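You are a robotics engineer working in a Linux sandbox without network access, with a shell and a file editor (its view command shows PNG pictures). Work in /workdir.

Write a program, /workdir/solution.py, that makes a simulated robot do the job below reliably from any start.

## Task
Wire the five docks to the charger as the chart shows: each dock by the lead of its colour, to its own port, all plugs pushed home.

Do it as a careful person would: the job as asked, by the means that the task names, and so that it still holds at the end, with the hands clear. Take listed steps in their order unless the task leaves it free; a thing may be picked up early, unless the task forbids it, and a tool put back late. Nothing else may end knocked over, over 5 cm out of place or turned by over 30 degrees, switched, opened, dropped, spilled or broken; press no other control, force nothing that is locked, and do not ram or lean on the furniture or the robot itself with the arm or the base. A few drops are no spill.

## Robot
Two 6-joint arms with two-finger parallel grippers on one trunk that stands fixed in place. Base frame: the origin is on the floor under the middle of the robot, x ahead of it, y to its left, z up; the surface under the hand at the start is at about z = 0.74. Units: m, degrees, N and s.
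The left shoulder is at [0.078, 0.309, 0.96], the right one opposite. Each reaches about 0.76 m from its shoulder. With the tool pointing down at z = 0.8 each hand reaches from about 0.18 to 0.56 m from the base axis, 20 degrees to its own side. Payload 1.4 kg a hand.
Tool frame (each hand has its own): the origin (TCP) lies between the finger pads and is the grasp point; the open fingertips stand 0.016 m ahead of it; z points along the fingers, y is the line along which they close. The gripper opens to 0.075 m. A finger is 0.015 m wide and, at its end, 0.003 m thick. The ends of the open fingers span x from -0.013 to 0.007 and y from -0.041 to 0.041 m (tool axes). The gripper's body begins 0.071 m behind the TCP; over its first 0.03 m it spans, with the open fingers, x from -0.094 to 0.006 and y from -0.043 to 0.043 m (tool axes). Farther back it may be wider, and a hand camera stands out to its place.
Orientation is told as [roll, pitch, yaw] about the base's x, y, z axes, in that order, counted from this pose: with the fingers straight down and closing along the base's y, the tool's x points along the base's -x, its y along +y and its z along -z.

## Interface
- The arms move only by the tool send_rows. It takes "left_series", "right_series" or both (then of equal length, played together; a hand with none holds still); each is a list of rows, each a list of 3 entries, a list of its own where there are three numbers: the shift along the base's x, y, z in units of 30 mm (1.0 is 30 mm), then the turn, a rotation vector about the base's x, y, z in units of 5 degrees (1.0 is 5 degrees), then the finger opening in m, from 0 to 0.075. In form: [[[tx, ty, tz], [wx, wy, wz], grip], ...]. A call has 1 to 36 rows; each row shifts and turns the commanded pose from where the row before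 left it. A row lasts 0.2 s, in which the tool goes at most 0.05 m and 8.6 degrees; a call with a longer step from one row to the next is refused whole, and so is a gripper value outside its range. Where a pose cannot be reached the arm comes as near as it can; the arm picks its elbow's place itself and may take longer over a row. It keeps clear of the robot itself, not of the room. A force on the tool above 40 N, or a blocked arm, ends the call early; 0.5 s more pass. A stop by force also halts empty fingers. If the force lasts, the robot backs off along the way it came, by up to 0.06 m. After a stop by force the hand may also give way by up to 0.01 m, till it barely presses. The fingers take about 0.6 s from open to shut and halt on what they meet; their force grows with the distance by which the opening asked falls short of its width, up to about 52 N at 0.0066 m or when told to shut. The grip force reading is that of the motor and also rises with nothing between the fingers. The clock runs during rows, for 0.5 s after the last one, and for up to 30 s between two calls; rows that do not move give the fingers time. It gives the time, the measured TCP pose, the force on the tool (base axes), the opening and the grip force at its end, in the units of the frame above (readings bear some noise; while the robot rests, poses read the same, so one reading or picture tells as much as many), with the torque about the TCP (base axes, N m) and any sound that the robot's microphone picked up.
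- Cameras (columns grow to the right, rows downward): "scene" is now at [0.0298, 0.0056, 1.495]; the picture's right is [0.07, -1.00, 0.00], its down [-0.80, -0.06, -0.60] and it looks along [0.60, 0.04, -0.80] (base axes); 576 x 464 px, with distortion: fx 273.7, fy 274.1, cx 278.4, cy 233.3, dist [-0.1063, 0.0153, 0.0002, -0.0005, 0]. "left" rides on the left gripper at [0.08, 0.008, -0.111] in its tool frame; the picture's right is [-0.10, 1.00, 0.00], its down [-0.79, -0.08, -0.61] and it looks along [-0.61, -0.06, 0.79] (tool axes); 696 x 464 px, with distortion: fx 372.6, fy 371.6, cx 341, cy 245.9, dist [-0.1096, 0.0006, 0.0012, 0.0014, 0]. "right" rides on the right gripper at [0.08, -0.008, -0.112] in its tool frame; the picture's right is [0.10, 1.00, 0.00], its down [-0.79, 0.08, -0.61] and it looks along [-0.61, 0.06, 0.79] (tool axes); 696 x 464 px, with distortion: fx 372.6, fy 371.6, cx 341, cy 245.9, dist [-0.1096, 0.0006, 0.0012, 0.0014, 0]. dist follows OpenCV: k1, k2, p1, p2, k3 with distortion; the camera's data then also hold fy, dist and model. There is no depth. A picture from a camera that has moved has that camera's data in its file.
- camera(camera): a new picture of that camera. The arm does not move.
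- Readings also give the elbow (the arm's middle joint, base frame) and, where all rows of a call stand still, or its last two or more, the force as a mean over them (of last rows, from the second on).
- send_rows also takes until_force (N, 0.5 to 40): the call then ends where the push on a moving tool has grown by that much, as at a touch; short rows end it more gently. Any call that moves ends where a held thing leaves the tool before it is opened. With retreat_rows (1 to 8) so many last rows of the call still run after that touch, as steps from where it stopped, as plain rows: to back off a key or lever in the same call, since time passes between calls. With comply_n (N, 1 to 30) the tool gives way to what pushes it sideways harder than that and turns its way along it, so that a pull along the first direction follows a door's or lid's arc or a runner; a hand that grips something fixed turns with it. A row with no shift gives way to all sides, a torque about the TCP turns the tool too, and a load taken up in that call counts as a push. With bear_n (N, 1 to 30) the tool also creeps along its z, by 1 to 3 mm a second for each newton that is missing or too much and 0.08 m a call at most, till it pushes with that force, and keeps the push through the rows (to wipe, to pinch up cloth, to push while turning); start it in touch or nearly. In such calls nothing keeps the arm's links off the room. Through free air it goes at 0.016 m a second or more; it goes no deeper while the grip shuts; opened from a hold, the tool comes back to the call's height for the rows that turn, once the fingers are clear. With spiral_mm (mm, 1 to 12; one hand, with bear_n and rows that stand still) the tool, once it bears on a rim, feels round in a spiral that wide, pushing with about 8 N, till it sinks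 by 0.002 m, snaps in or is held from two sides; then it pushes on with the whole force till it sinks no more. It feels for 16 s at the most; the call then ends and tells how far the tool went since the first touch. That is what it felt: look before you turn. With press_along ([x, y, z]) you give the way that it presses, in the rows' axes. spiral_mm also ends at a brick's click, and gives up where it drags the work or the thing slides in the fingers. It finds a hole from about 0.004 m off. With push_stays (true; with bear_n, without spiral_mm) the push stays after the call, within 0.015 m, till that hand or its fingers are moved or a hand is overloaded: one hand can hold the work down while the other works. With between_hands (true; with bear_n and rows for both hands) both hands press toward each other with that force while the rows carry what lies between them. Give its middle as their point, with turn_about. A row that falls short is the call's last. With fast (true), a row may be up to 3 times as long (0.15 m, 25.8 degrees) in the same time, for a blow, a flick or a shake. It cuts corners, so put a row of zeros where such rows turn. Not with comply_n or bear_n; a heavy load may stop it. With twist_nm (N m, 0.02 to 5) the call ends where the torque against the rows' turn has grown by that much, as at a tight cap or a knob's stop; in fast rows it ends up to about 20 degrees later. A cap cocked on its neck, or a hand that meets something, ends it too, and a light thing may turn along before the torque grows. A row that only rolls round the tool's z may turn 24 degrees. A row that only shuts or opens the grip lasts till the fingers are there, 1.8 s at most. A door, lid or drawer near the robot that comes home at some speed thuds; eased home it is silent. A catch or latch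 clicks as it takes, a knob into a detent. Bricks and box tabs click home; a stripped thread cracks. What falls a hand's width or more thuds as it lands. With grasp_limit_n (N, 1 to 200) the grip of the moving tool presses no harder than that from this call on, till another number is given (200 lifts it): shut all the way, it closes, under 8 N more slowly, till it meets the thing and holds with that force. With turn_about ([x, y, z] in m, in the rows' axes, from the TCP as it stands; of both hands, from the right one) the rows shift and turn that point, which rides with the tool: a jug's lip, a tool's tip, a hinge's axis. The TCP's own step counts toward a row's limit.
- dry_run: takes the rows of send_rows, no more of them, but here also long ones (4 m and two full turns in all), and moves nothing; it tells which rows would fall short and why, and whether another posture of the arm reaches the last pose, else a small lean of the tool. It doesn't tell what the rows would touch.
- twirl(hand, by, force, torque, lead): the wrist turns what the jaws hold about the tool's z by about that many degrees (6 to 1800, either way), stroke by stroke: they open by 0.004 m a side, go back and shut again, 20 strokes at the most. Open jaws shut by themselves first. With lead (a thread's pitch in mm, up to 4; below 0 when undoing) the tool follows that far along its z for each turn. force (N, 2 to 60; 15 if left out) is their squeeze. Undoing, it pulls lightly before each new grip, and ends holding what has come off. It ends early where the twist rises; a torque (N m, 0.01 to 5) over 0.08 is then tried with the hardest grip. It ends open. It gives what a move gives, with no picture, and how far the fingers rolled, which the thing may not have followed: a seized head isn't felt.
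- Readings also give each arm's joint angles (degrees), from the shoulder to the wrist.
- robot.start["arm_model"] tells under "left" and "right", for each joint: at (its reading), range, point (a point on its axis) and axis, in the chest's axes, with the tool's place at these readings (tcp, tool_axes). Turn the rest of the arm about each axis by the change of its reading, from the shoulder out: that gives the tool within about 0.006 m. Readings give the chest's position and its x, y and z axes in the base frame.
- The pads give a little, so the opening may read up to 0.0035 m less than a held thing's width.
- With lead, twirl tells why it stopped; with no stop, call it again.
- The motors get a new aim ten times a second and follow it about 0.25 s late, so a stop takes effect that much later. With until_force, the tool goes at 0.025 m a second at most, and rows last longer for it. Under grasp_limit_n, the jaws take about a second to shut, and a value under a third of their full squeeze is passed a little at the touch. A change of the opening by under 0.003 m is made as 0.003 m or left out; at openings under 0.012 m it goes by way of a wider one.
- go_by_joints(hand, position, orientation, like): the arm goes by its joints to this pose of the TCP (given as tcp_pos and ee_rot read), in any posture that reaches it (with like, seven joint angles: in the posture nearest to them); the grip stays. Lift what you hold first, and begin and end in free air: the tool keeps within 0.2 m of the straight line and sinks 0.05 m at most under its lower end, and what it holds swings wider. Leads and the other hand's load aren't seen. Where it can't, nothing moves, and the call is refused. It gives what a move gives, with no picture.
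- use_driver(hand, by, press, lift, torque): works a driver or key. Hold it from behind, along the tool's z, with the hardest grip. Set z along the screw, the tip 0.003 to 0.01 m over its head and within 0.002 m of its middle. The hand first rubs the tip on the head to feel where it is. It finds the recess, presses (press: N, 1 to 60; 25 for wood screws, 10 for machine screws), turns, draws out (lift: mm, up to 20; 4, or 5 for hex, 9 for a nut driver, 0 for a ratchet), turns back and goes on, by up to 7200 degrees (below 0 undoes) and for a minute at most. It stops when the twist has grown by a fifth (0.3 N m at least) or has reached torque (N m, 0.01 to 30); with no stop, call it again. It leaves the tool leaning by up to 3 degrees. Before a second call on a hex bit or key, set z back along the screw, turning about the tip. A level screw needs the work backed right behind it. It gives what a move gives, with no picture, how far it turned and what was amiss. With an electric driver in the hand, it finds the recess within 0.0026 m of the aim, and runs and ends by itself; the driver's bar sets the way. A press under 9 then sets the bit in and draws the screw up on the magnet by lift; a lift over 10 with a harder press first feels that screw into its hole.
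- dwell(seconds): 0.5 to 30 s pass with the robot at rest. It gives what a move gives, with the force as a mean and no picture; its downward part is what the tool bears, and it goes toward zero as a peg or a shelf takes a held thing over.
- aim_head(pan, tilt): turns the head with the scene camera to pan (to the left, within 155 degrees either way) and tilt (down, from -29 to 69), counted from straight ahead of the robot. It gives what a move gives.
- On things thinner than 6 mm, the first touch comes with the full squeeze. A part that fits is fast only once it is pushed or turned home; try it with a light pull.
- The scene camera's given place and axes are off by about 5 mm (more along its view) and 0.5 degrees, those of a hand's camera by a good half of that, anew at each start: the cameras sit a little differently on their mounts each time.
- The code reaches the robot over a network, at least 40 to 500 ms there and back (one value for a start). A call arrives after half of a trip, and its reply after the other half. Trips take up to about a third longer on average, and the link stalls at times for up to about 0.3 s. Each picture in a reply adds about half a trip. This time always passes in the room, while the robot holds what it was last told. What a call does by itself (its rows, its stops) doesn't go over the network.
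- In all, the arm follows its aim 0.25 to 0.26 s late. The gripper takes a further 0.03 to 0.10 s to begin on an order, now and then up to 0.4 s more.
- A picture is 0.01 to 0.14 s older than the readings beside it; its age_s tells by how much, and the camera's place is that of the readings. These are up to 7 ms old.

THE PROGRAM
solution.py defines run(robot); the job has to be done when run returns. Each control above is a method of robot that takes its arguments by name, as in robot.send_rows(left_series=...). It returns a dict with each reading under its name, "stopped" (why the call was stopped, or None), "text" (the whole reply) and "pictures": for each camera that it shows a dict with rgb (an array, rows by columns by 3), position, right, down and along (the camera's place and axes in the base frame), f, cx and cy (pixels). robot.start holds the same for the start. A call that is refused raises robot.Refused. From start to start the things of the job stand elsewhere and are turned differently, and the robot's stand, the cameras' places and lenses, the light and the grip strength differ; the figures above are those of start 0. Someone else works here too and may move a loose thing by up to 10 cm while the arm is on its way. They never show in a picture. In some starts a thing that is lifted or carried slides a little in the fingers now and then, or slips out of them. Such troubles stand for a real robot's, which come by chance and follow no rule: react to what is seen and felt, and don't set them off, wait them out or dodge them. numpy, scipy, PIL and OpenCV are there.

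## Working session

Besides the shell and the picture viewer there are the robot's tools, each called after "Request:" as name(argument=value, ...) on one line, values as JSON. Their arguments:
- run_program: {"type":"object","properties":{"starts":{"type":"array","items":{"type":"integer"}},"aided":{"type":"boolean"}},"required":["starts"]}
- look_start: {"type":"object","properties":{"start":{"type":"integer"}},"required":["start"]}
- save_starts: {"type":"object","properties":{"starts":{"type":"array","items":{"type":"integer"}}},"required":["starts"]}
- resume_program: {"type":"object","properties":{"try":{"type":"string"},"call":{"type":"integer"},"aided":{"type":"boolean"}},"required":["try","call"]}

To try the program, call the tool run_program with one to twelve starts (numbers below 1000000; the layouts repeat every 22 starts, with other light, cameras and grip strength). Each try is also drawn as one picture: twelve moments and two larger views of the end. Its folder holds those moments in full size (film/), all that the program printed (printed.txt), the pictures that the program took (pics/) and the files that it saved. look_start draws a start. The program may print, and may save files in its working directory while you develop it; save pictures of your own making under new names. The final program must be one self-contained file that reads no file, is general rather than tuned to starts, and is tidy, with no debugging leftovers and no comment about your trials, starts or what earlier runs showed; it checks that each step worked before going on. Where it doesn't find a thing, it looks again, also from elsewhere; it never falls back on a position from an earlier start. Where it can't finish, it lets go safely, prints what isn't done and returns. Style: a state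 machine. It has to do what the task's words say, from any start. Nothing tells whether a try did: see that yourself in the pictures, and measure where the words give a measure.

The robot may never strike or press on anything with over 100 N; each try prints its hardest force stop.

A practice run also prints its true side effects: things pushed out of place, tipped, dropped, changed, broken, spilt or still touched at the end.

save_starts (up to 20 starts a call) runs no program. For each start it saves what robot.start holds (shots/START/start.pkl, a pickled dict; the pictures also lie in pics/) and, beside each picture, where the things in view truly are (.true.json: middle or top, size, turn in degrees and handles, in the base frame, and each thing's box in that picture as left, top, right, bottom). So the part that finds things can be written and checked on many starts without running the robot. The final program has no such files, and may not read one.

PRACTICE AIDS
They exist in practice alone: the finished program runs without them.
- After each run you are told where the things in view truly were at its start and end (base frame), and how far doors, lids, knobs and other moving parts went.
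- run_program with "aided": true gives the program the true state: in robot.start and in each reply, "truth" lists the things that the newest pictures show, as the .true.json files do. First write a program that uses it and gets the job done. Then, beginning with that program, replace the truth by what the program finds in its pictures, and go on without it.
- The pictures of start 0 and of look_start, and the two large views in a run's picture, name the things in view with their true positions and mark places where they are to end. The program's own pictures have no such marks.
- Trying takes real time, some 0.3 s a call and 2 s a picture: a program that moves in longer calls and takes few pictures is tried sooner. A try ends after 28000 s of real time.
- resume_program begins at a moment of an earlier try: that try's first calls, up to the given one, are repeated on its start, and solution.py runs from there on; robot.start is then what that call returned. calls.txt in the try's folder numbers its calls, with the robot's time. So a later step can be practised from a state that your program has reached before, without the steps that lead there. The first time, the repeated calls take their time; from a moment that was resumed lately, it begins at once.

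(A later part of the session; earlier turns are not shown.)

View /workdir/runs/003_start18/pics/000_scene.png

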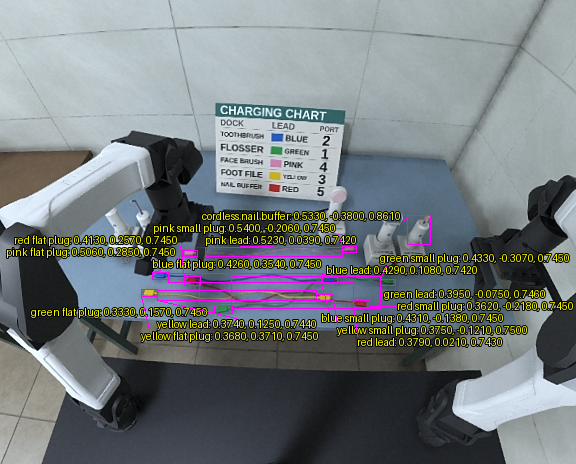

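```bash
cd /workdir; python3 -c "
import pickle,cv2,numpy as np
ims=[]
for s,c in [(1,'left'),(3,'right'),(9,'left'),(12,'right')]:
    d=pickle.load(open(f'shots/{s}/start.pkl','rb'))
    p=d['pictures'][c]
    print(p['f'],p['cx'],p['cy'],p['dist'],p['position']-np.array(d[c+'_tcp_pos']))
    ims.append(p['rgb'][:,:,::-1])
cv2.imwrite('tmp/a.png',np.vstack([np.hstack(ims[:2]),np.hstack(ims[2:])]))
for s in range(22):
    d=pickle.load(open(f'shots/{s}/start.pkl','rb'))
    for c in ['left','right']:
        p=d['pictures'][c]
        print(s,c,p['rgb'].shape,p['f'],p['cx'],p['cy'],p['dist'],p['position']-np.array(d[c+'_tcp_pos']), p['along'])
"
```

```text
372.6 341.0 245.9 [-0.1096  0.0006  0.0012  0.0014  0.    ] [-0.0808  0.0087  0.1107]
372.6 341.0 245.9 [-0.1096  0.0006  0.0012  0.0014  0.    ] [-0.08   -0.0085  0.1115]
372.6 341.0 245.9 [-0.1096  0.0006  0.0012  0.0014  0.    ] [-0.0799  0.0101  0.1117]
372.6 341.0 245.9 [-0.1096  0.0006  0.0012  0.0014  0.    ] [-0.0796 -0.0092  0.1129]
0 left (464, 696, 3) 372.6 341.0 245.9 [-0.1096  0.0006  0.0012  0.0014  0.    ] [-0.0793  0.0065  0.1116] [ 0.603  -0.047  -0.7964]
0 right (464, 696, 3) 372.6 341.0 245.9 [-0.1096  0.0006  0.0012  0.0014  0.    ] [-0.0791 -0.0107  0.1122] [ 0.6061  0.0721 -0.7921]
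1 left (464, 696, 3) 372.6 341.0 245.9 [-0.1096  0.0006  0.0012  0.0014  0.    ] [-0.0808  0.0087  0.1107] [ 0.6131 -0.0674 -0.7872]
1 right (464, 696, 3) 372.6 341.0 245.9 [-0.1096  0.0006  0.0012  0.0014  0.    ] [-0.0795 -0.0084  0.1126] [ 0.6034  0.0724 -0.7941]
2 left (464, 696, 3) 372.6 341.0 245.9 [-0.1096  0.0006  0.0012  0.0014  0.    ] [-0.08    0.0092  0.1109] [ 0.6093 -0.0693 -0.79  ]
2 right (464, 696, 3) 372.6 341.0 245.9 [-0.1096  0.0006  0.0012  0.0014  0.    ] [-0.0805 -0.0085  0.1123] [ 0.6071  0.0693 -0.7915]
3 left (464, 696, 3) 372.6 341.0 245.9 [-0.1096  0.0006  0.0012  0.0014  0.    ] [-0.0802  0.0079  0.1112] [ 0.6091 -0.0589 -0.7909]
3 right (464, 696, 3) 372.6 341.0 245.9 [-0.1096  0.0006  0.0012  0.0014  0.    ] [-0.08   -0.0085  0.1115] [ 0.6156  0.0624 -0.7856]
4 left (464, 696, 3) 372.6 341.0 245.9 [-0.1096  0.0006  0.0012  0.0014  0.    ] [-0.0804  0.0079  0.1107] [ 0.615  -0.0561 -0.7865]
4 right (464, 696, 3) 372.6 341.0 245.9 [-0.1096  0.0006  0.0012  0.0014  0.    ] [-0.0795 -0.0105  0.1121] [ 0.6088  0.0722 -0.79  ]
5 left (464, 696, 3) 372.6 341.0 245.9 [-0.1096  0.0006  0.0012  0.0014  0.    ] [-0.0799  0.0059  0.1112] [ 0.6103 -0.0479 -0.7907]
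5 right (464, 696, 3) 372.6 341.0 245.9 [-0.1096  0.0006  0.0012  0.0014  0.    ] [-0.0804 -0.009   0.1121] [ 0.6062  0.0714 -0.7921]
6 left (464, 696, 3) 372.6 341.0 245.9 [-0.1096  0.0006  0.0012  0.0014  0.    ] [-0.0804  0.0083  0.1109] [ 0.6121 -0.065  -0.7881]
6 right (464, 696, 3) 372.6 341.0 245.9 [-0.1096  0.0006  0.0012  0.0014  0.    ] [-0.0811 -0.0072  0.1112] [ 0.615   0.0616 -0.786 ]
7 left (464, 696, 3) 372.6 341.0 245.9 [-0.1096  0.0006  0.0012  0.0014  0.    ] [-0.0803  0.0087  0.1111] [ 0.6113 -0.0609 -0.7891]
7 right (464, 696, 3) 372.6 341.0 245.9 [-0.1096  0.0006  0.0012  0.0014  0.    ] [-0.0793 -0.0094  0.1119] [ 0.6107  0.0697 -0.7888]
8 left (464, 696, 3) 372.6 341.0 245.9 [-0.1096  0.0006  0.0012  0.0014  0.    ] [-0.081   0.0087  0.1107] [ 0.6086 -0.0639 -0.7909]
8 right (464, 696, 3) 372.6 341.0 245.9 [-0.1096  0.0006  0.0012  0.0014  0.    ] [-0.08   -0.0079  0.112 ] [ 0.6108  0.0668 -0.7889]
9 left (464, 696, 3) 372.6 341.0 245.9 [-0.1096  0.0006  0.0012  0.0014  0.    ] [-0.0799  0.0101  0.1117] [ 0.606  -0.0748 -0.792 ]
9 right (464, 696, 3) 372.6 341.0 245.9 [-0.1096  0.0006  0.0012  0.0014  0.    ] [-0.0786 -0.0101  0.1126] [ 0.6046  0.0719 -0.7932]
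10 left (464, 696, 3) 372.6 341.0 245.9 [-0.1096  0.0006  0.0012  0.0014  0.    ] [-0.0803  0.0079  0.1109] [ 0.6153 -0.0606 -0.786 ]
10 right (464, 696, 3) 372.6 341.0 245.9 [-0.1096  0.0006  0.0012  0.0014  0.    ] [-0.081  -0.0096  0.1119] [ 0.6091  0.0698 -0.79  ]
11 left (464, 696, 3) 372.6 341.0 245.9 [-0.1096  0.0006  0.0012  0.0014  0.    ] [-0.0793  0.0068  0.1117] [ 0.604  -0.0518 -0.7954]
11 right (464, 696, 3) 372.6 341.0 245.9 [-0.1096  0.0006  0.0012  0.0014  0.    ] [-0.0788 -0.0107  0.1122] [ 0.6053  0.0768 -0.7923]
12 left (464, 696, 3) 372.6 341.0 245.9 [-0.1096  0.0006  0.0012  0.0014  0.    ] [-0.0801  0.0069  0.111 ] [ 0.6093 -0.0567 -0.7909]
12 right (464, 696, 3) 372.6 341.0 245.9 [-0.1096  0.0006  0.0012  0.0014  0.    ] [-0.0796 -0.0092  0.1129] [ 0.5994  0.0748 -0.7969]
13 left (464, 696, 3) 372.6 341.0 245.9 [-0.1096  0.0006  0.0012  0.0014  0.    ] [-0.0802  0.0098  0.1106] [ 0.6108 -0.0733 -0.7884]
13 right (464, 696, 3) 372.6 341.0 245.9 [-0.1096  0.0006  0.0012  0.0014  0.    ] [-0.0828 -0.0097  0.1102] [ 0.6284  0.0665 -0.7751]
14 left (464, 696, 3) 372.6 341.0 245.9 [-0.1096  0.0006  0.0012  0.0014  0.    ] [-0.0809  0.0094  0.1108] [ 0.6141 -0.0695 -0.7861]
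14 right (464, 696, 3) 372.6 341.0 245.9 [-0.1096  0.0006  0.0012  0.0014  0.    ] [-0.0798 -0.0105  0.1118] [ 0.6093  0.0722 -0.7897]
15 left (464, 696, 3) 372.6 341.0 245.9 [-0.1096  0.0006  0.0012  0.0014  0.    ] [-0.0795  0.0092  0.1117] [ 0.6049 -0.0724 -0.7929]
15 right (464, 696, 3) 372.6 341.0 245.9 [-0.1096  0.0006  0.0012  0.0014  0.    ] [-0.0792 -0.0091  0.1127] [ 0.6023  0.0768 -0.7946]
16 left (464, 696, 3) 372.6 341.0 245.9 [-0.1096  0.0006  0.0012  0.0014  0.    ] [-0.0807  0.0083  0.1106] [ 0.6157 -0.0649 -0.7853]
16 right (464, 696, 3) 372.6 341.0 245.9 [-0.1096  0.0006  0.0012  0.0014  0.    ] [-0.0795 -0.0064  0.1131] [ 0.5996  0.0538 -0.7984]
17 left (464, 696, 3) 372.6 341.0 245.9 [-0.1096  0.0006  0.0012  0.0014  0.    ] [-0.0792  0.01    0.1114] [ 0.6055 -0.0743 -0.7924]
17 right (464, 696, 3) 372.6 341.0 245.9 [-0.1096  0.0006  0.0012  0.0014  0.    ] [-0.0803 -0.011   0.1127] [ 0.6048  0.0771 -0.7927]
18 left (464, 696, 3) 372.6 341.0 245.9 [-0.1096  0.0006  0.0012  0.0014  0.    ] [-0.0803  0.0084  0.1109] [ 0.609  -0.0655 -0.7904]
18 right (464, 696, 3) 372.6 341.0 245.9 [-0.1096  0.0006  0.0012  0.0014  0.    ] [-0.0784 -0.0052  0.113 ] [ 0.5995  0.0472 -0.799 ]
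19 left (464, 696, 3) 372.6 341.0 245.9 [-0.1096  0.0006  0.0012  0.0014  0.    ] [-0.0795  0.0089  0.1114] [ 0.6043 -0.0723 -0.7934]
19 right (464, 696, 3) 372.6 341.0 245.9 [-0.1096  0.0006  0.0012  0.0014  0.    ] [-0.0803 -0.0059  0.1125] [ 0.6081  0.0529 -0.7921]
20 left (464, 696, 3) 372.6 341.0 245.9 [-0.1096  0.0006  0.0012  0.0014  0.    ] [-0.0802  0.0087  0.1108] [ 0.6105 -0.0639 -0.7893]
20 right (464, 696, 3) 372.6 341.0 245.9 [-0.1096  0.0006  0.0012  0.0014  0.    ] [-0.0791 -0.0103  0.1126] [ 0.6038  0.0722 -0.7939]
21 left (464, 696, 3) 372.6 341.0 245.9 [-0.1096  0.0006  0.0012  0.0014  0.    ] [-0.0809  0.0078  0.1107] [ 0.6148 -0.0563 -0.7866]
21 right (464, 696, 3) 372.6 341.0 245.9 [-0.1096  0.0006  0.0012  0.0014  0.    ] [-0.0796 -0.0101  0.1123] [ 0.6074  0.0711 -0.7912]
```

View /workdir/tmp/a.png

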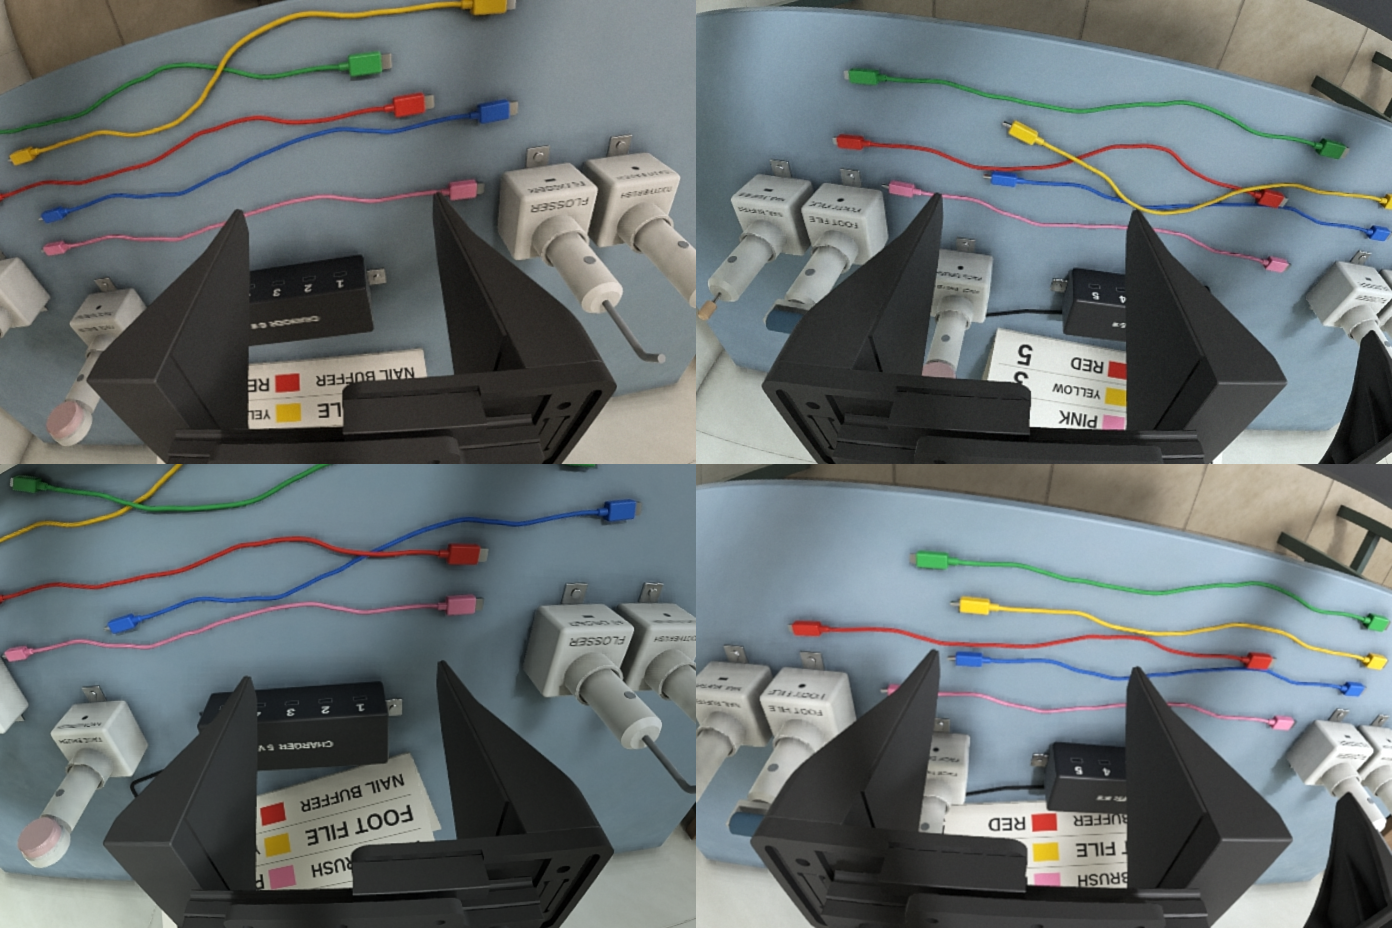

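```bash
cd /workdir; mkdir -p dev; cat > dev/kin.py <<'EOF'
import numpy as np, pickle
from scipy.spatial.transform import Rotation as Rot
R0=np.diag([-1.,1.,-1.])
def tool_R(yaw,pitch,roll=0):
    return Rot.from_euler('xyz',[roll,-pitch,yaw],degrees=True).as_matrix()@R0
def rod(a,t):
    K=np.array([[0,-a[2],a[1]],[a[2],0,-a[0]],[-a[1],a[0],0]])
    return np.eye(3)+np.sin(t)*K+(1-np.cos(t))*K@K
class Arm:
    def __init__(s,m,chest=(0,0,0.96)):
        idx=[0,1,3,4,5,6]
        s.q0=np.radians(np.array(m['at'])[idx]); s.rng=np.radians(np.array(m['range'])[idx])
        s.pt=np.array(m['point'])[idx]+chest; s.ax=np.array(m['axis'])[idx]; s.ax/=np.linalg.norm(s.ax,axis=1)[:,None]
        s.p=np.array(m['tcp'])+chest; s.R=np.array(m['tool_axes']).T
    def fk(s,q):
        R=np.eye(3);t=np.zeros(3);P=[];A=[]
        for i in range(6):
            P.append(R@s.pt[i]+t);A.append(R@s.ax[i])
            r=rod(s.ax[i],q[i]-s.q0[i]); t=t+R@(s.pt[i]-r@s.pt[i]); R=R@r
        return R@s.p+t,R@s.R,np.array(P),np.array(A)
    def ik(s,p,R,q=None,it=60):
        q=s.q0.copy() if q is None else q.copy()
        for _ in range(it):
            pp,RR,P,A=s.fk(q)
            e=np.r_[p-pp,0.2*Rot.from_matrix(R@RR.T).as_rotvec()]
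            if np.linalg.norm(e)<1e-4: break
            J=np.vstack([np.cross(A,pp-P).T,0.2*A.T])
            d=np.linalg.solve(J.T@J+1e-4*np.eye(6),J.T@e)
            d*=min(1,0.4/np.abs(d).max())
            q=np.clip(q+d,s.rng[:,0],s.rng[:,1])
        return q,np.linalg.norm(e)
d=pickle.load(open('/workdir/shots/0/start.pkl','rb'))
ARMS={h:Arm(d['arm_model'][h]) for h in ('left','right')}
if __name__=='__main__':
  for h,yaw,pitch in [('left',90,40),('right',90,40),('left',-90,40),('right',-90,40),('left',0,40),('right',0,40)]:
    print(h,yaw,pitch,' rows x=0.6..0.2, cols y=0.55..-0.55; margin in deg')
    a=ARMS[h]
    ys=np.arange(0.55,-0.56,-0.05)
    print('     ',' '.join('%3d'%round(y*100) for y in ys))
    for x in np.arange(0.6,0.19,-0.05):
        row=[]
        for y in ys:
            q,e=a.ik(np.array([x,y,0.752]),tool_R(yaw,pitch))
            m=np.degrees(np.minimum(q-a.rng[:,0],a.rng[:,1]-q)).min()
            row.append('%3d'%m if e<1e-3 else '  .')
        print('%.2f '%x,' '.join(row))
EOF
python3 dev/kin.py
```

```text
left 90 40  rows x=0.6..0.2, cols y=0.55..-0.55; margin in deg
       55  50  45  40  35  30  25  20  15  10   5   0  -5 -10 -15 -20 -25 -30 -35 -40 -45 -50 -55
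0.60    .   .  11   .   .   .   .   .   .   .   .   .   .   .   .   .   .   .   .   .   .   .   .
0.55   47  45  39  32  24  16   9   .   .   .   .   .   .   .   .   .   .   .   .   .   .   .   .
0.50   51  48  40  32  24  15   7   0   .   .   .   .   .   .   .   .   .   .   .   .   .   .   .
0.45   52  50  42  33  23  14   5   .   .   .   .   .   .   .   .   .   .   .   .   .   .   .   .
0.40   53  50  44  33  22  12   2   .   .   .   .   .   .   .   .   .   .   .   .   .   .   .   .
0.35   49  45  43  34  22   9   .   .   .   .   .   .   .   .   .   .   .   .   .   .   .   .   .
0.30   38  32  30  30  20   6   .   .   .   .   .   .   .   .   .   .   .   .   .   .   .   .   .
0.25   27  21  18  18  18   1   .   .   .   .   .   .   .   .   .   .   .   .   .   .   .   .   .
0.20   18  11   6   6  11   .   .   .   .   .   .   .   .   .   .   .   .   .   .   .   .   .   .
right 90 40  rows x=0.6..0.2, cols y=0.55..-0.55; margin in deg
       55  50  45  40  35  30  25  20  15  10   5   0  -5 -10 -15 -20 -25 -30 -35 -40 -45 -50 -55
0.60    .   .   .   .   .   .   .   .   .   .   .   .   .   .  11   .   .   .   .   .   .   .   .
0.55    .   .   .   .   .   .   .   .   .   .  20  44  47  45  39  32  24  16   9   .   .   .   .
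0.50    .   .   .   .   .   .   .   .   .  44  53  53  51  48  40  32  24  15   7   0   .   .   .
0.45    .   .   .   .   .   .   .   .  48  57  56  54  52  50  42  33  23  14   5   .   .   .   .
0.40    .   .   .   .   .   .   .  48  58  60  58  55  53  50  44  33  22  12   2   .   .   .   .
0.35    .   .   .   .   .   .  44  56  64  62  60  56  49  45  43  34  22   9   .   .   .   .   .
0.30    .   .   .   .   .  22  52  62  67  64  54  45  37  32  30  30  20   6   .   .   .   .   .
0.25    .   .   .   .   .  45  57  66  68  56  45  35  27  21  18  18  18   1   .   .   .   .   .
0.20    .   .   .   .   .  50  61  69  62  49  38  27  18  10   6   6  11   .   .   .   .   .   .
left -90 40  rows x=0.6..0.2, cols y=0.55..-0.55; margin in deg
       55  50  45  40  35  30  25  20  15  10   5   0  -5 -10 -15 -20 -25 -30 -35 -40 -45 -50 -55
0.60    .   .   .   .   .   .   .   .  11   .   .   .   .   .   .   .   .   .   .   .   .   .   .
0.55    .   .   .   .   9  16  24  32  39  45  47  44  20   .   .   .   .   .   .   .   .   .   .
0.50    .   .   .   0   7  15  24  32  40  48  51  53  53  44   .   .   .   .   .   .   .   .   .
0.45    .   .   .   .   5  14  23  33  42  50  52  54  56  57  48   .   .   .   .   .   .   .   .
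0.40    .   .   .   .   2  12  22  33  44  50  53  55  58  60  58  48   .   .   .   .   .   .   .
0.35    .   .   .   .   .   9  22  34  43  45  49  56  60  62  64  56  44   .   .   .   .   .   .
0.30    .   .   .   .   .   6  20  30  30  32  37  45  54  64  67  62  52  22   .   .   .   .   .
0.25    .   .   .   .   .   1  18  18  18  21  27  35  45  56  68  66  57  45   .   .   .   .   .
0.20    .   .   .   .   .   .  11   6   6  11  18  27  38  49  62  69  61  50   .   .   .   .   .
right -90 40  rows x=0.6..0.2, cols y=0.55..-0.55; margin in deg
       55  50  45  40  35  30  25  20  15  10   5   0  -5 -10 -15 -20 -25 -30 -35 -40 -45 -50 -55
0.60    .   .   .   .   .   .   .   .   .   .   .   .   .   .   .   .   .   .   .   .  11   .   .
0.55    .   .   .   .   .   .   .   .   .   .   .   .   .   .   .   .   9  16  24  32  39  45  47
0.50    .   .   .   .   .   .   .   .   .   .   .   .   .   .   .   0   7  15  24  32  40  48  51
0.45    .   .   .   .   .   .   .   .   .   .   .   .   .   .   .   .   5  14  23  33  42  50  52
0.40    .   .   .   .   .   .   .   .   .   .   .   .   .   .   .   .   2  12  22  33  44  50  53
0.35    .   .   .   .   .   .   .   .   .   .   .   .   .   .   .   .   .   9  22  34  43  45  49
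0.30    .   .   .   .   .   .   .   .   .   .   .   .   .   .   .   .   .   6  20  30  30  32  37
0.25    .   .   .   .   .   .   .   .   .   .   .   .   .   .   .   .   .   1  18  18  18  21  27
0.20    .   .   .   .   .   .   .   .   .   .   .   .   .   .   .   .   .   .  11   6   6  10  18
left 0 40  rows x=0.6..0.2, cols y=0.55..-0.55; margin in deg
       55  50  45  40  35  30  25  20  15  10   5   0  -5 -10 -15 -20 -25 -30 -35 -40 -45 -50 -55
0.60   53  58  62  65  66  66  66  64  62  58  53  46   .   .   .   .   .   .   .   .   .   .   .
0.55   63  67  70  70  67  66  67  70  70  67  63  57  48   .   .   .   .   .   .   .   .   .   .
0.50   66  67  60  56  53  52  53  56  60  67  66  63  58  48   .   .   .   .   .   .   .   .   .
0.45   64  55  48  43  40  38  40  43  48  55  64  61  59  56  41   .   .   .   .   .   .   .   .
0.40   54  44  37  31  27  26  27  31  37  44  54  59  57  55  52   .   .   .   .   .   .   .   .
0.35   45  35  27  20  16  14  16  20  27  35  45  56  54  53  52  38   .   .   .   .   .   .   .
0.30   39  28  18  10   5   3   5  10  18  28  39  51  52  51  50  43   .   .   .   .   .   .   .
0.25   34  22  11   2   .   .   .   2  11  22  34  47  50  48  46  42   .   .   .   .   .   .   .
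0.20   32  20   8   .   .   .   .   .   8  20  32  44  41  40  38  37   .   .   .   .   .   .   .
right 0 40  rows x=0.6..0.2, cols y=0.55..-0.55; margin in deg
       55  50  45  40  35  30  25  20  15  10   5   0  -5 -10 -15 -20 -25 -30 -35 -40 -45 -50 -55
0.60    .   .   .   .   .   .   .   .   .   .   .  46  53  59  62  65  66  66  66  65  62  58  53
0.55    .   .   .   .   .   .   .   .   .   .  48  57  63  67  70  70  67  66  67  70  70  67  63
0.50    .   .   .   .   .   .   .   .   .  48  58  63  66  67  60  56  53  52  53  56  60  67  66
0.45    .   .   .   .   .   .   .   .  42  56  59  61  64  55  48  43  40  38  40  43  48  55  64
0.40    .   .   .   .   .   .   .   .  52  55  57  59  54  44  37  31  27  26  27  31  37  44  54
0.35    .   .   .   .   .   .   .  39  52  53  54  56  45  35  27  20  16  14  16  20  27  35  45
0.30    .   .   .   .   .   .   .  43  50  51  52  51  39  28  18  10   5   3   5  10  18  28  39
0.25    .   .   .   .   .   .   .  42  46  48  50  47  34  22  11   2   .   .   .   2  11  22  34
0.20    .   .   .   .   .   .   .  37  38  40  42  44  32  20   8   .   .   .   .   .   8  20  32
```

```bash
cd /workdir; cat > dev/base.py <<'EOF'
import time, pickle
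import numpy as np, cv2
from scipy.spatial.transform import Rotation as Rot
np.set_printoptions(precision=4,suppress=True,linewidth=200)
R0=np.diag([-1.,1.,-1.])
def tool_R(yaw,pitch,roll=0):
    return Rot.from_euler('xyz',[roll,-pitch,yaw],degrees=True).as_matrix()@R0
def read_pose(r,h):
    return np.array(r[h+'_tcp_pos']),Rot.from_euler('xyz',r[h+'_ee_rot'],degrees=True).as_matrix()@R0
class Dev:
    def __init__(s,robot):
        s.r=robot; s.last=robot.start; s.log=[]
        s.cmd={h:read_pose(s.last,h) for h in ('left','right')}
        s.grip={h:s.last[h+'_width'] for h in s.cmd}
    def keep(s,tag,r):
        s.log.append((tag,dict(r)))
        if 'left_tcp_pos' in r: s.last=r
    def rows(s,h,p,R,g,step=0.03,turn=6,n=None):
        p0,Q=s.cmd[h]; d=np.array(p)-p0; w=Rot.from_matrix(R@Q.T).as_rotvec(degrees=True)
        n=n or int(max(1,np.ceil(np.linalg.norm(d)/step),np.ceil(np.linalg.norm(w)/turn)))
        return [[list(d/n/0.03),list(w/n/5),g]]*n
    def go(s,h,p,R=None,g=None,step=0.03,turn=6,hold=0,tag='go',**kw):
        R=s.cmd[h][1] if R is None else R
        g=s.grip[h] if g is None else g
        rows=s.rows(h,p,R,g,step,turn)+[[[0,0,0],[0,0,0],g]]*hold
        t=time.time()
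        for i in range(0,len(rows),36):
            r=s.r.send_rows(**{h+'_series':rows[i:i+36]},**kw)
        s.cmd[h]=(np.array(p,float),R); s.grip[h]=g; s.keep(tag,r)
        pp,RR=read_pose(r,h)
        print(tag,h,'cmd',np.array(p),'err mm',(pp-p)*1000,'deg',Rot.from_matrix(RR@R.T).as_rotvec(degrees=True).round(2),'F',r[h+'_contact_force'],'w',r[h+'_width'],r['stopped'],'clk',r['clock'],'rt %.1f'%(time.time()-t),list(r.get('pictures',{})))
        return r
    def cam(s,c,tag):
        t=time.time(); r=s.r.camera(camera=c); s.keep(tag,r); print('cam',tag,'rt %.1f'%(time.time()-t)); return r
    def save(s):
        pickle.dump(s.log,open('log.pkl','wb'))
EOF
cat > dev/e1.py <<'EOF'
def run(robot):
    d=Dev(robot)
    try:
        r=d.go('right',[0.25,-0.5,1.0],tool_R(0,0)); print(r['text']); print({k:type(v) for k,v in r.items()})
        d.go('left',[0.25,0.5,1.0],tool_R(0,0))
        r=robot.aim_head(pan=0,tilt=55); d.keep('head',r); print(r['text'])
        r=d.cam('scene','scene'); print(r['text'])
        d.go('left',[0.40,0.36,0.85],tool_R(0,30),hold=2); d.cam('left','l1')
        d.go('left',[0.43,0.38,0.79],tool_R(0,40),hold=2); d.cam('left','l2')
        d.go('left',[0.46,0.38,0.785],tool_R(0,40),hold=2); d.cam('left','l3');d.cam('scene','s3')
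        d.go('left',[0.46,0.29,0.785],tool_R(0,40),hold=2); d.cam('left','l4')
        d.go('left',[0.50,0.05,0.785],tool_R(0,40),hold=2); d.cam('left','l5')
        d.go('left',[0.53,0.02,0.785],tool_R(0,40),g=0.017,hold=4); d.cam('left','l6'); d.cam('scene','s6')
        d.go('left',[0.4,0.1,0.9],tool_R(0,40),hold=2)
        d.go('right',[0.4,-0.08,0.9],tool_R(90,40),hold=2); d.cam('right','r_side')
        d.go('left',[0.25,0.4,1.0],tool_R(0,0))
        d.go('right',[0.45,-0.25,0.85],tool_R(0,30),hold=2); d.cam('right','r1')
        d.go('right',[0.53,-0.25,0.785],tool_R(0,40),hold=2); d.cam('right','r2')
        d.go('right',[0.44,-0.3,0.785],tool_R(0,40),hold=2)
        d.go('right',[0.46,-0.39,0.785],tool_R(0,40),hold=2); d.cam('right','r3')
        d.go('right',[0.46,-0.47,0.785],tool_R(0,40),hold=2); d.cam('right','r4')
        d.go('right',[0.393,-0.42,0.80],tool_R(0,0),hold=2); d.cam('right','r5')
        d.go('right',[0.33,-0.26,0.77],tool_R(0,0),hold=2); d.cam('right','r6')
    finally:
        d.save()
EOF
cat dev/base.py dev/e1.py > solution.py
```

```text
(no output)
```

Request:
run_program(starts=[0], aided=true)

```text
start 0: the program ran to its end; ended at 57 s after 35 calls; force stops 0; side effects: none; picture: runs/004_start0/film.png
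truly, at the start (base frame, m): blue lead middle [0.449, -0.026, 0.743]; blue flat plug middle [0.45, 0.218, 0.745], turned -1.0 degrees; blue small plug middle [0.456, -0.27, 0.746], turned -178.0 degrees; green lead middle [0.451, -0.186, 0.744]; green flat plug middle [0.519, 0.048, 0.746], turned -17.0 degrees; green small plug middle [0.393, -0.422, 0.745], turned 166.0 degrees; pink lead middle [0.514, -0.037, 0.742]; pink flat plug middle [0.516, 0.209, 0.745], turned 0.0 degrees; pink small plug middle [0.511, -0.283, 0.745], turned 180.0 degrees; yellow lead middle [0.332, -0.012, 0.742]; yellow flat plug middle [0.344, 0.234, 0.745], turned -3.0 degrees; yellow small plug middle [0.32, -0.258, 0.745], turned 177.0 degrees; red lead middle [0.389, -0.079, 0.742]; red flat plug middle [0.402, 0.167, 0.745], turned -3.0 degrees; red small plug middle [0.377, -0.323, 0.745], turned 177.0 degrees; cordless toothbrush middle [0.533, 0.38, 0.883], turned -90.0 degrees
truly, at the end (base frame, m): blue lead middle [0.449, -0.058, 0.743]; blue flat plug middle [0.45, 0.189, 0.745], turned 2.0 degrees; blue small plug middle [0.44, -0.305, 0.746], turned 174.0 degrees; green lead middle [0.446, -0.186, 0.744]; green flat plug middle [0.519, 0.048, 0.746], turned -17.0 degrees; green small plug middle [0.392, -0.425, 0.745], turned 172.0 degrees; pink lead middle [0.512, -0.037, 0.742]; pink flat plug middle [0.516, 0.209, 0.745], turned 0.0 degrees; pink small plug middle [0.502, -0.283, 0.745], turned 173.0 degrees; yellow lead middle [0.332, -0.012, 0.742]; yellow flat plug middle [0.344, 0.234, 0.745], turned -3.0 degrees; yellow small plug middle [0.32, -0.258, 0.745], turned 177.0 degrees; red lead middle [0.389, -0.079, 0.742]; red flat plug middle [0.402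, 0.167, 0.745], turned -3.0 degrees; red small plug middle [0.377, -0.323, 0.745], turned 177.0 degrees; cordless foot file middle [0.533, -0.39, 0.86], turned -91.0 degrees
lbow: [0.0999, -0.334, 1.2219]
chest position: [-0.0001, -0.0001, 0.9599]
chest axes: [[1.0, 0.0, 0.0], [0.0, 1.0, 0.0], [0.0, 0.0, 1.0]]
head pan, tilt: [0.0, 55.0]
cam scene rt 0.8
taken
go left cmd [0.4  0.36 0.85] err mm [ 1.6 -0.1  5.5] deg [-0.17 -0.5  -0.2 ] F [-0.5, 1.4, 2.4] w 0.075 None clk 9.3 rt 1.7 []
cam l1 rt 0.7
go left cmd [0.43 0.38 0.79] err mm [ 2.3 -1.   5.1] deg [0.38 0.1  0.42] F [0.5, -0.4, 3.4] w 0.075 None clk 11.7 rt 1.1 []
cam l2 rt 0.8
go left cmd [0.46  0.38  0.785] err mm [0.  1.3 3.5] deg [ 0.53 -0.6  -0.05] F [-4.8, 0.0, 3.3] w 0.075 None clk 13.9 rt 1.0 []
cam l3 rt 0.7
cam s3 rt 0.8
go left cmd [0.46  0.29  0.785] err mm [ 0.6 -0.7 -1.9] deg [-0.07  0.8  -0.76] F [2.4, 1.2, -0.1] w 0.075 None clk 17.3 rt 1.4 []
cam l4 rt 0.8
go left cmd [0.5   0.05  0.785] err mm [ 0.9 -2.3  6.1] deg [-0.76 -0.5  -0.85] F [-6.5, 6.0, 1.4] w 0.075 None clk 20.9 rt 2.1 []
cam l5 rt 1.0
go left cmd [0.53  0.02  0.785] err mm [ 2.4 -1.4  8.2] deg [-0.84 -0.6  -0.81] F [-7.0, 6.2, 2.5] w 0.0166 None clk 23.5 rt 1.4 []
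cam l6 rt 0.8
cam s6 rt 0.8
go left cmd [0.4 0.1 0.9] err mm [ 5.1 -3.9 -1.1] deg [-0.46 -0.1  -0.69] F [4.6, -2.1, -0.3] w 0.0166 None clk 27.3 rt 1.6 []
go right cmd [ 0.4  -0.08  0.9 ] err mm [-6.7 -7.4  0.4] deg [-1.19  0.56 -0.96] F [-5.7, -2.2, -0.2] w 0.075 None clk 32.0 rt 2.5 []
cam r_side rt 1.0
go left cmd [0.25 0.4  1.  ] err mm [ 2.  -3.2 -3.7] deg [ 0.31 -1.3   1.2 ] F [-5.1, -3.0, -2.8] w 0.0166 None clk 35.8 rt 1.9 []
go right cmd [ 0.45 -0.25  0.85] err mm [-5.2  3.3  2.1] deg [0.17 0.1  1.5 ] F [-6.6, -1.4, -0.4] w 0.075 None clk 40.3 rt 2.6 []
cam r1 rt 1.0
go right cmd [ 0.53  -0.25   0.785] err mm [-6.5  3.7  2.4] deg [0.69 0.7  0.27] F [-7.5, -0.7, 1.9] w 0.075 None clk 43.0 rt 1.9 []
cam r2 rt 0.8
go right cmd [ 0.44  -0.3    0.785] err mm [-3.4  1.  -6.7] deg [-0.15  1.6  -0.63] F [4.9, 1.9, -2.6] w 0.075 None clk 45.7 rt 3.6 []
go right cmd [ 0.46  -0.39   0.785] err mm [-2.1 -1.3  4.4] deg [-0.46 -0.7  -0.79] F [-6.2, 2.1, 2.2] w 0.075 None clk 47.7 rt 3.0 []
cam r3 rt 0.9
go right cmd [ 0.46  -0.47   0.785] err mm [-1.1 -0.8  6. ] deg [-0.69 -0.7  -0.88] F [-5.1, 3.4, 1.4] w 0.075 None clk 50.2 rt 1.3 []
cam r4 rt 0.9
go right cmd [ 0.393 -0.42   0.8  ] err mm [-1.8 -1.   3.5] deg [ 0.3 -0.8  0.4] F [-7.6, 1.8, 0.1] w 0.075 None clk 53.4 rt 1.6 []
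cam r5 rt 1.1
go right cmd [ 0.33 -0.26  0.77] err mm [-4.1 -0.1 -3.5] deg [0.39 1.6  0.59] F [5.9, -0.4, -3.8] w 0.075 None clk 56.4 rt 2.0 []
cam r6 rt 1.0
```

```bash
cd /workdir; ls runs/004_start0 runs/004_start0/*/; head -c 3000 runs/004_start0/printed.txt; head -5 runs/004_start0/calls.txt
```

```text
runs/004_start0:
calls.txt
film
film.png
log.pkl
pics
printed.txt
solution.py

runs/004_start0/film/:
00_0s.png
01_6s.png
02_6s.png
03_12s.png
04_15s.png
05_21s.png
06_24s.png
07_32s.png
08_40s.png
09_46s.png
10_53s.png
11_57s.png

runs/004_start0/pics/:
000_left.json
000_left.png
000_right.json
000_right.png
000_scene.json
000_scene.png
005_scene.json
005_scene.png
007_left.json
007_left.png
010_left.json
010_left.png
012_left.json
012_left.png
013_scene.json
013_scene.png
015_left.json
015_left.png
018_left.json
018_left.png
020_left.json
020_left.png
021_scene.json
021_scene.png
025_right.json
025_right.png
029_right.json
029_right.png
031_right.json
031_right.png
035_right.json
035_right.png
037_right.json
037_right.png
040_right.json
040_right.png
042_right.json
042_right.png
go right cmd [ 0.25 -0.5   1.  ] err mm [-1.6  0.6 -1.2] deg [-0.8  -0.19 -1.4 ] F [-4.5, 4.6, -4.9] w 0.075 None clk 2.7 rt 1.4 []
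clock: 2.7
left_tcp_pos: [0.2777, 0.4411, 0.9773]
left_ee_rot: [0.5, 0.4, 0.5]
left_contact_force: [-0.6, 0.1, 0.4]
left_wrist_torque: [0.0, 0.01, 0.01]
left_width: 0.075
left_grip_force: 0.1
left_joint angles: [-28.0, 5.6, 0.0, 99.4, 75.1, 90.7, -27.5]
left_elbow: [0.1009, 0.322, 1.2228]
right_tcp_pos: [0.2484, -0.4994, 0.9988]
right_ee_rot: [-0.8, -0.2, -1.4]
right_contact_force: [-4.5, 4.6, -4.9]
right_wrist_torque: [-0.03, -0.04, -0.08]
right_width: 0.075
right_grip_force: 0.0
right_joint angles: [-40.5, 7.1, 0.0, 92.8, 79.5, 90.5, -39.1]
right_elbow: [0.0999, -0.334, 1.2219]
right joints allow a turn about the tool's z of: [170.0, -70.0]
chest position: [-0.0001, -0.0001, 0.9599]
chest axes: [[1.0, 0.0, 0.0], [0.0, 1.0, 0.0], [0.0, 0.0, 1.0]]
head pan, tilt: [4.3, 53.2]
{'stopped': <class 'NoneType'>, 'text': <class 'str'>, 'clock': <class 'float'>, 'left_tcp_pos': <class 'list'>, 'left_ee_rot': <class 'list'>, 'left_contact_force': <class 'list'>, 'left_wrist_torque': <class 'list'>, 'left_width': <class 'float'>, 'left_grip_force': <class 'float'>, 'left_joint angles': <class 'list'>, 'left_elbow': <class 'list'>, 'right_tcp_pos': <class 'list'>, 'right_ee_rot': <class 'list'>, 'right_contact_force': <class 'list'>, 'right_wrist_torque': <class 'list'>, 'right_width': <class 'float'>, 'right_grip_force': <class 'float'>, 'right_joint angles': <class 'list'>, 'right_elbow': <class 'list'>, "right joints allow a turn about the tool's z of": <class 'list'>, 'chest position': <class 'list'>, 'chest axes': <class 'list'>, 'head pan, tilt': <class 'list'>, 'truth': <class 'list'>, 'pictures': <class 'dict'>}
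go left cmd [0.25 0.5  1.  ] err mm [-0.5 -1.5  0.5] deg [ 1.2  -0.29  1.3 ] F [-3.5, -4.8, -3.4] w 0.075 None clk 4.2 rt 0.7 []
clock: 5.6
left_tcp_pos: [0.2482, 0.4978, 1.0006]
left_ee_rot: [0.8, 0.0, 0.4]
left_contact_force: [-4.7, -4.9, -3.1]
left_wrist_torque: [0.08, 0.0, 0.04]
left_width: 0.075
left_grip_force: 0.0
left_joint angles: [-40.1, 6.9, 0.0, 92.6, 80.0, 90.6, -39.7]
left_elbow: [0.1, 0.3329, 1.2222]
right_tcp_pos: [0.2474, -0.4996, 0.9995]
right_ee_rot: [-0.6, 0.1, -0.4]
right_contact_force: [-4.2, 5.4, -4.0]
right_wrist_torque: [-0.13, -0.01, -0.05]
right_width: 0.075
right_grip_force: 0.1
right_joint angles: [-40.6, 7.1, 0.0, 92.7, 79.8, 90.5, -40.2]
right_elbow: [0.0999, -0.334, 1.2219]
chest position: [-0.0001, -0.0001, 0.9599]
chest axes: [[1.0, 0.0, 0.0], [0.0, 1.0, 0.0], [0.0, 0.0, 1.0]]
head pan, tilt: [0.0, 55.0]
cam scene rt 0.8
taken
go left cmd [0.4  0.36 0.85] err mm [ 1.6 -0.1  5.5] deg [-0.17 -0.5  -0.2 ] F [-0.5, 1.4, 2.4] w 0.075 None clk 9.3 rt 1.7 []
cam l1 rt 0.7
go left cmd [0.43 0.38 0.79] err mm [ 2.3 -1.   5.1] deg [0.38 0.1  0.42] F [0.5, -0.4, 3.4] w 0.075 None clk 11.7 rt 1.1 []
cam l2 rt 0.8
go left cmd [0.46  0.38  0.785] err mm [0.  1.3 3.5] deg [ 0.53 -0.6  -0.05] F1 2.7 s send_rows
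2 4.2 s send_rows
3 5.6 s aim_head
4 6.0 s camera
5 9.3 s send_rows
```

View /workdir/runs/004_start0/film.png

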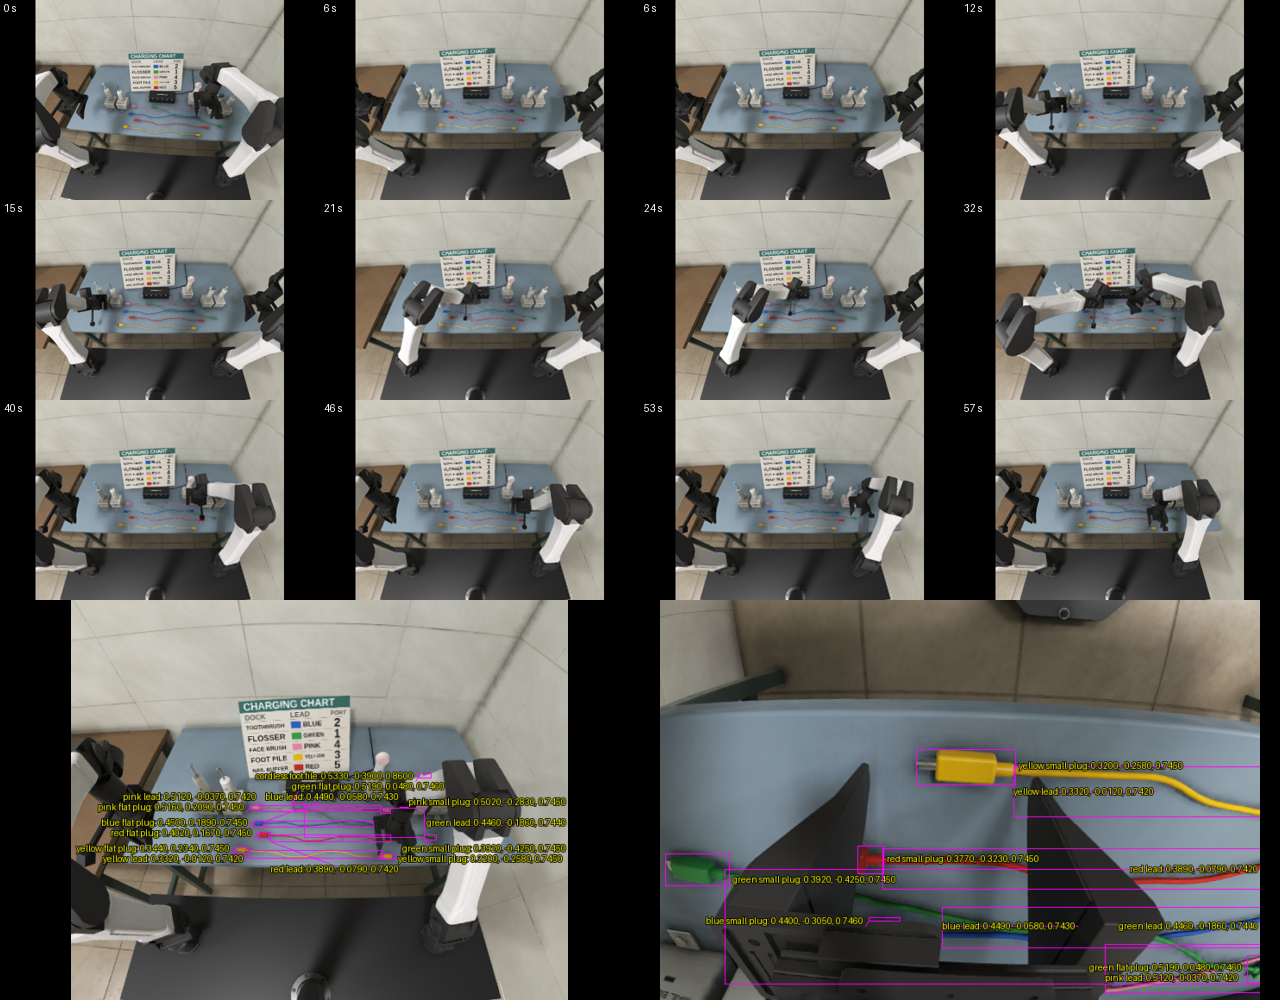

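```bash
cd /workdir; cat > dev/sheet.py <<'EOF'
import sys,cv2,numpy as np
def sheet(ims,cols,out,labels=None):
    h=max(i.shape[0] for i in ims); w=max(i.shape[1] for i in ims)
    rows=-(-len(ims)//cols); S=np.zeros((rows*h,cols*w,3),np.uint8)
    for k,i in enumerate(ims):
        i=i.copy()
        if labels: cv2.putText(i,str(labels[k]),(4,16),0,0.5,(0,255,255),1)
        S[k//cols*h:k//cols*h+i.shape[0],k%cols*w:k%cols*w+i.shape[1]]=i
    cv2.imwrite(out,S)
if __name__=='__main__':
    fs=sys.argv[2:]
    ims=[cv2.imread(f) for f in fs]
    ims=[i[::-1,::-1] if 'scene' not in f and 'film' not in f else i for i,f in zip(ims,fs)]
    sheet(ims,int(sys.argv[1]),'/workdir/tmp/a.png',[f.split('/')[-1] for f in fs])
EOF
cd runs/004_start0/pics; python3 ../../../dev/sheet.py 2 010_left.png 012_left.png 015_left.png 018_left.png 020_left.png 025_right.png; cp ../../../tmp/a.png ../../../tmp/b.png;  python3 ../../../dev/sheet.py 2 029_right.png 031_right.png 035_right.png 037_right.png 040_right.png 042_right.png
```

```text
(no output)
```

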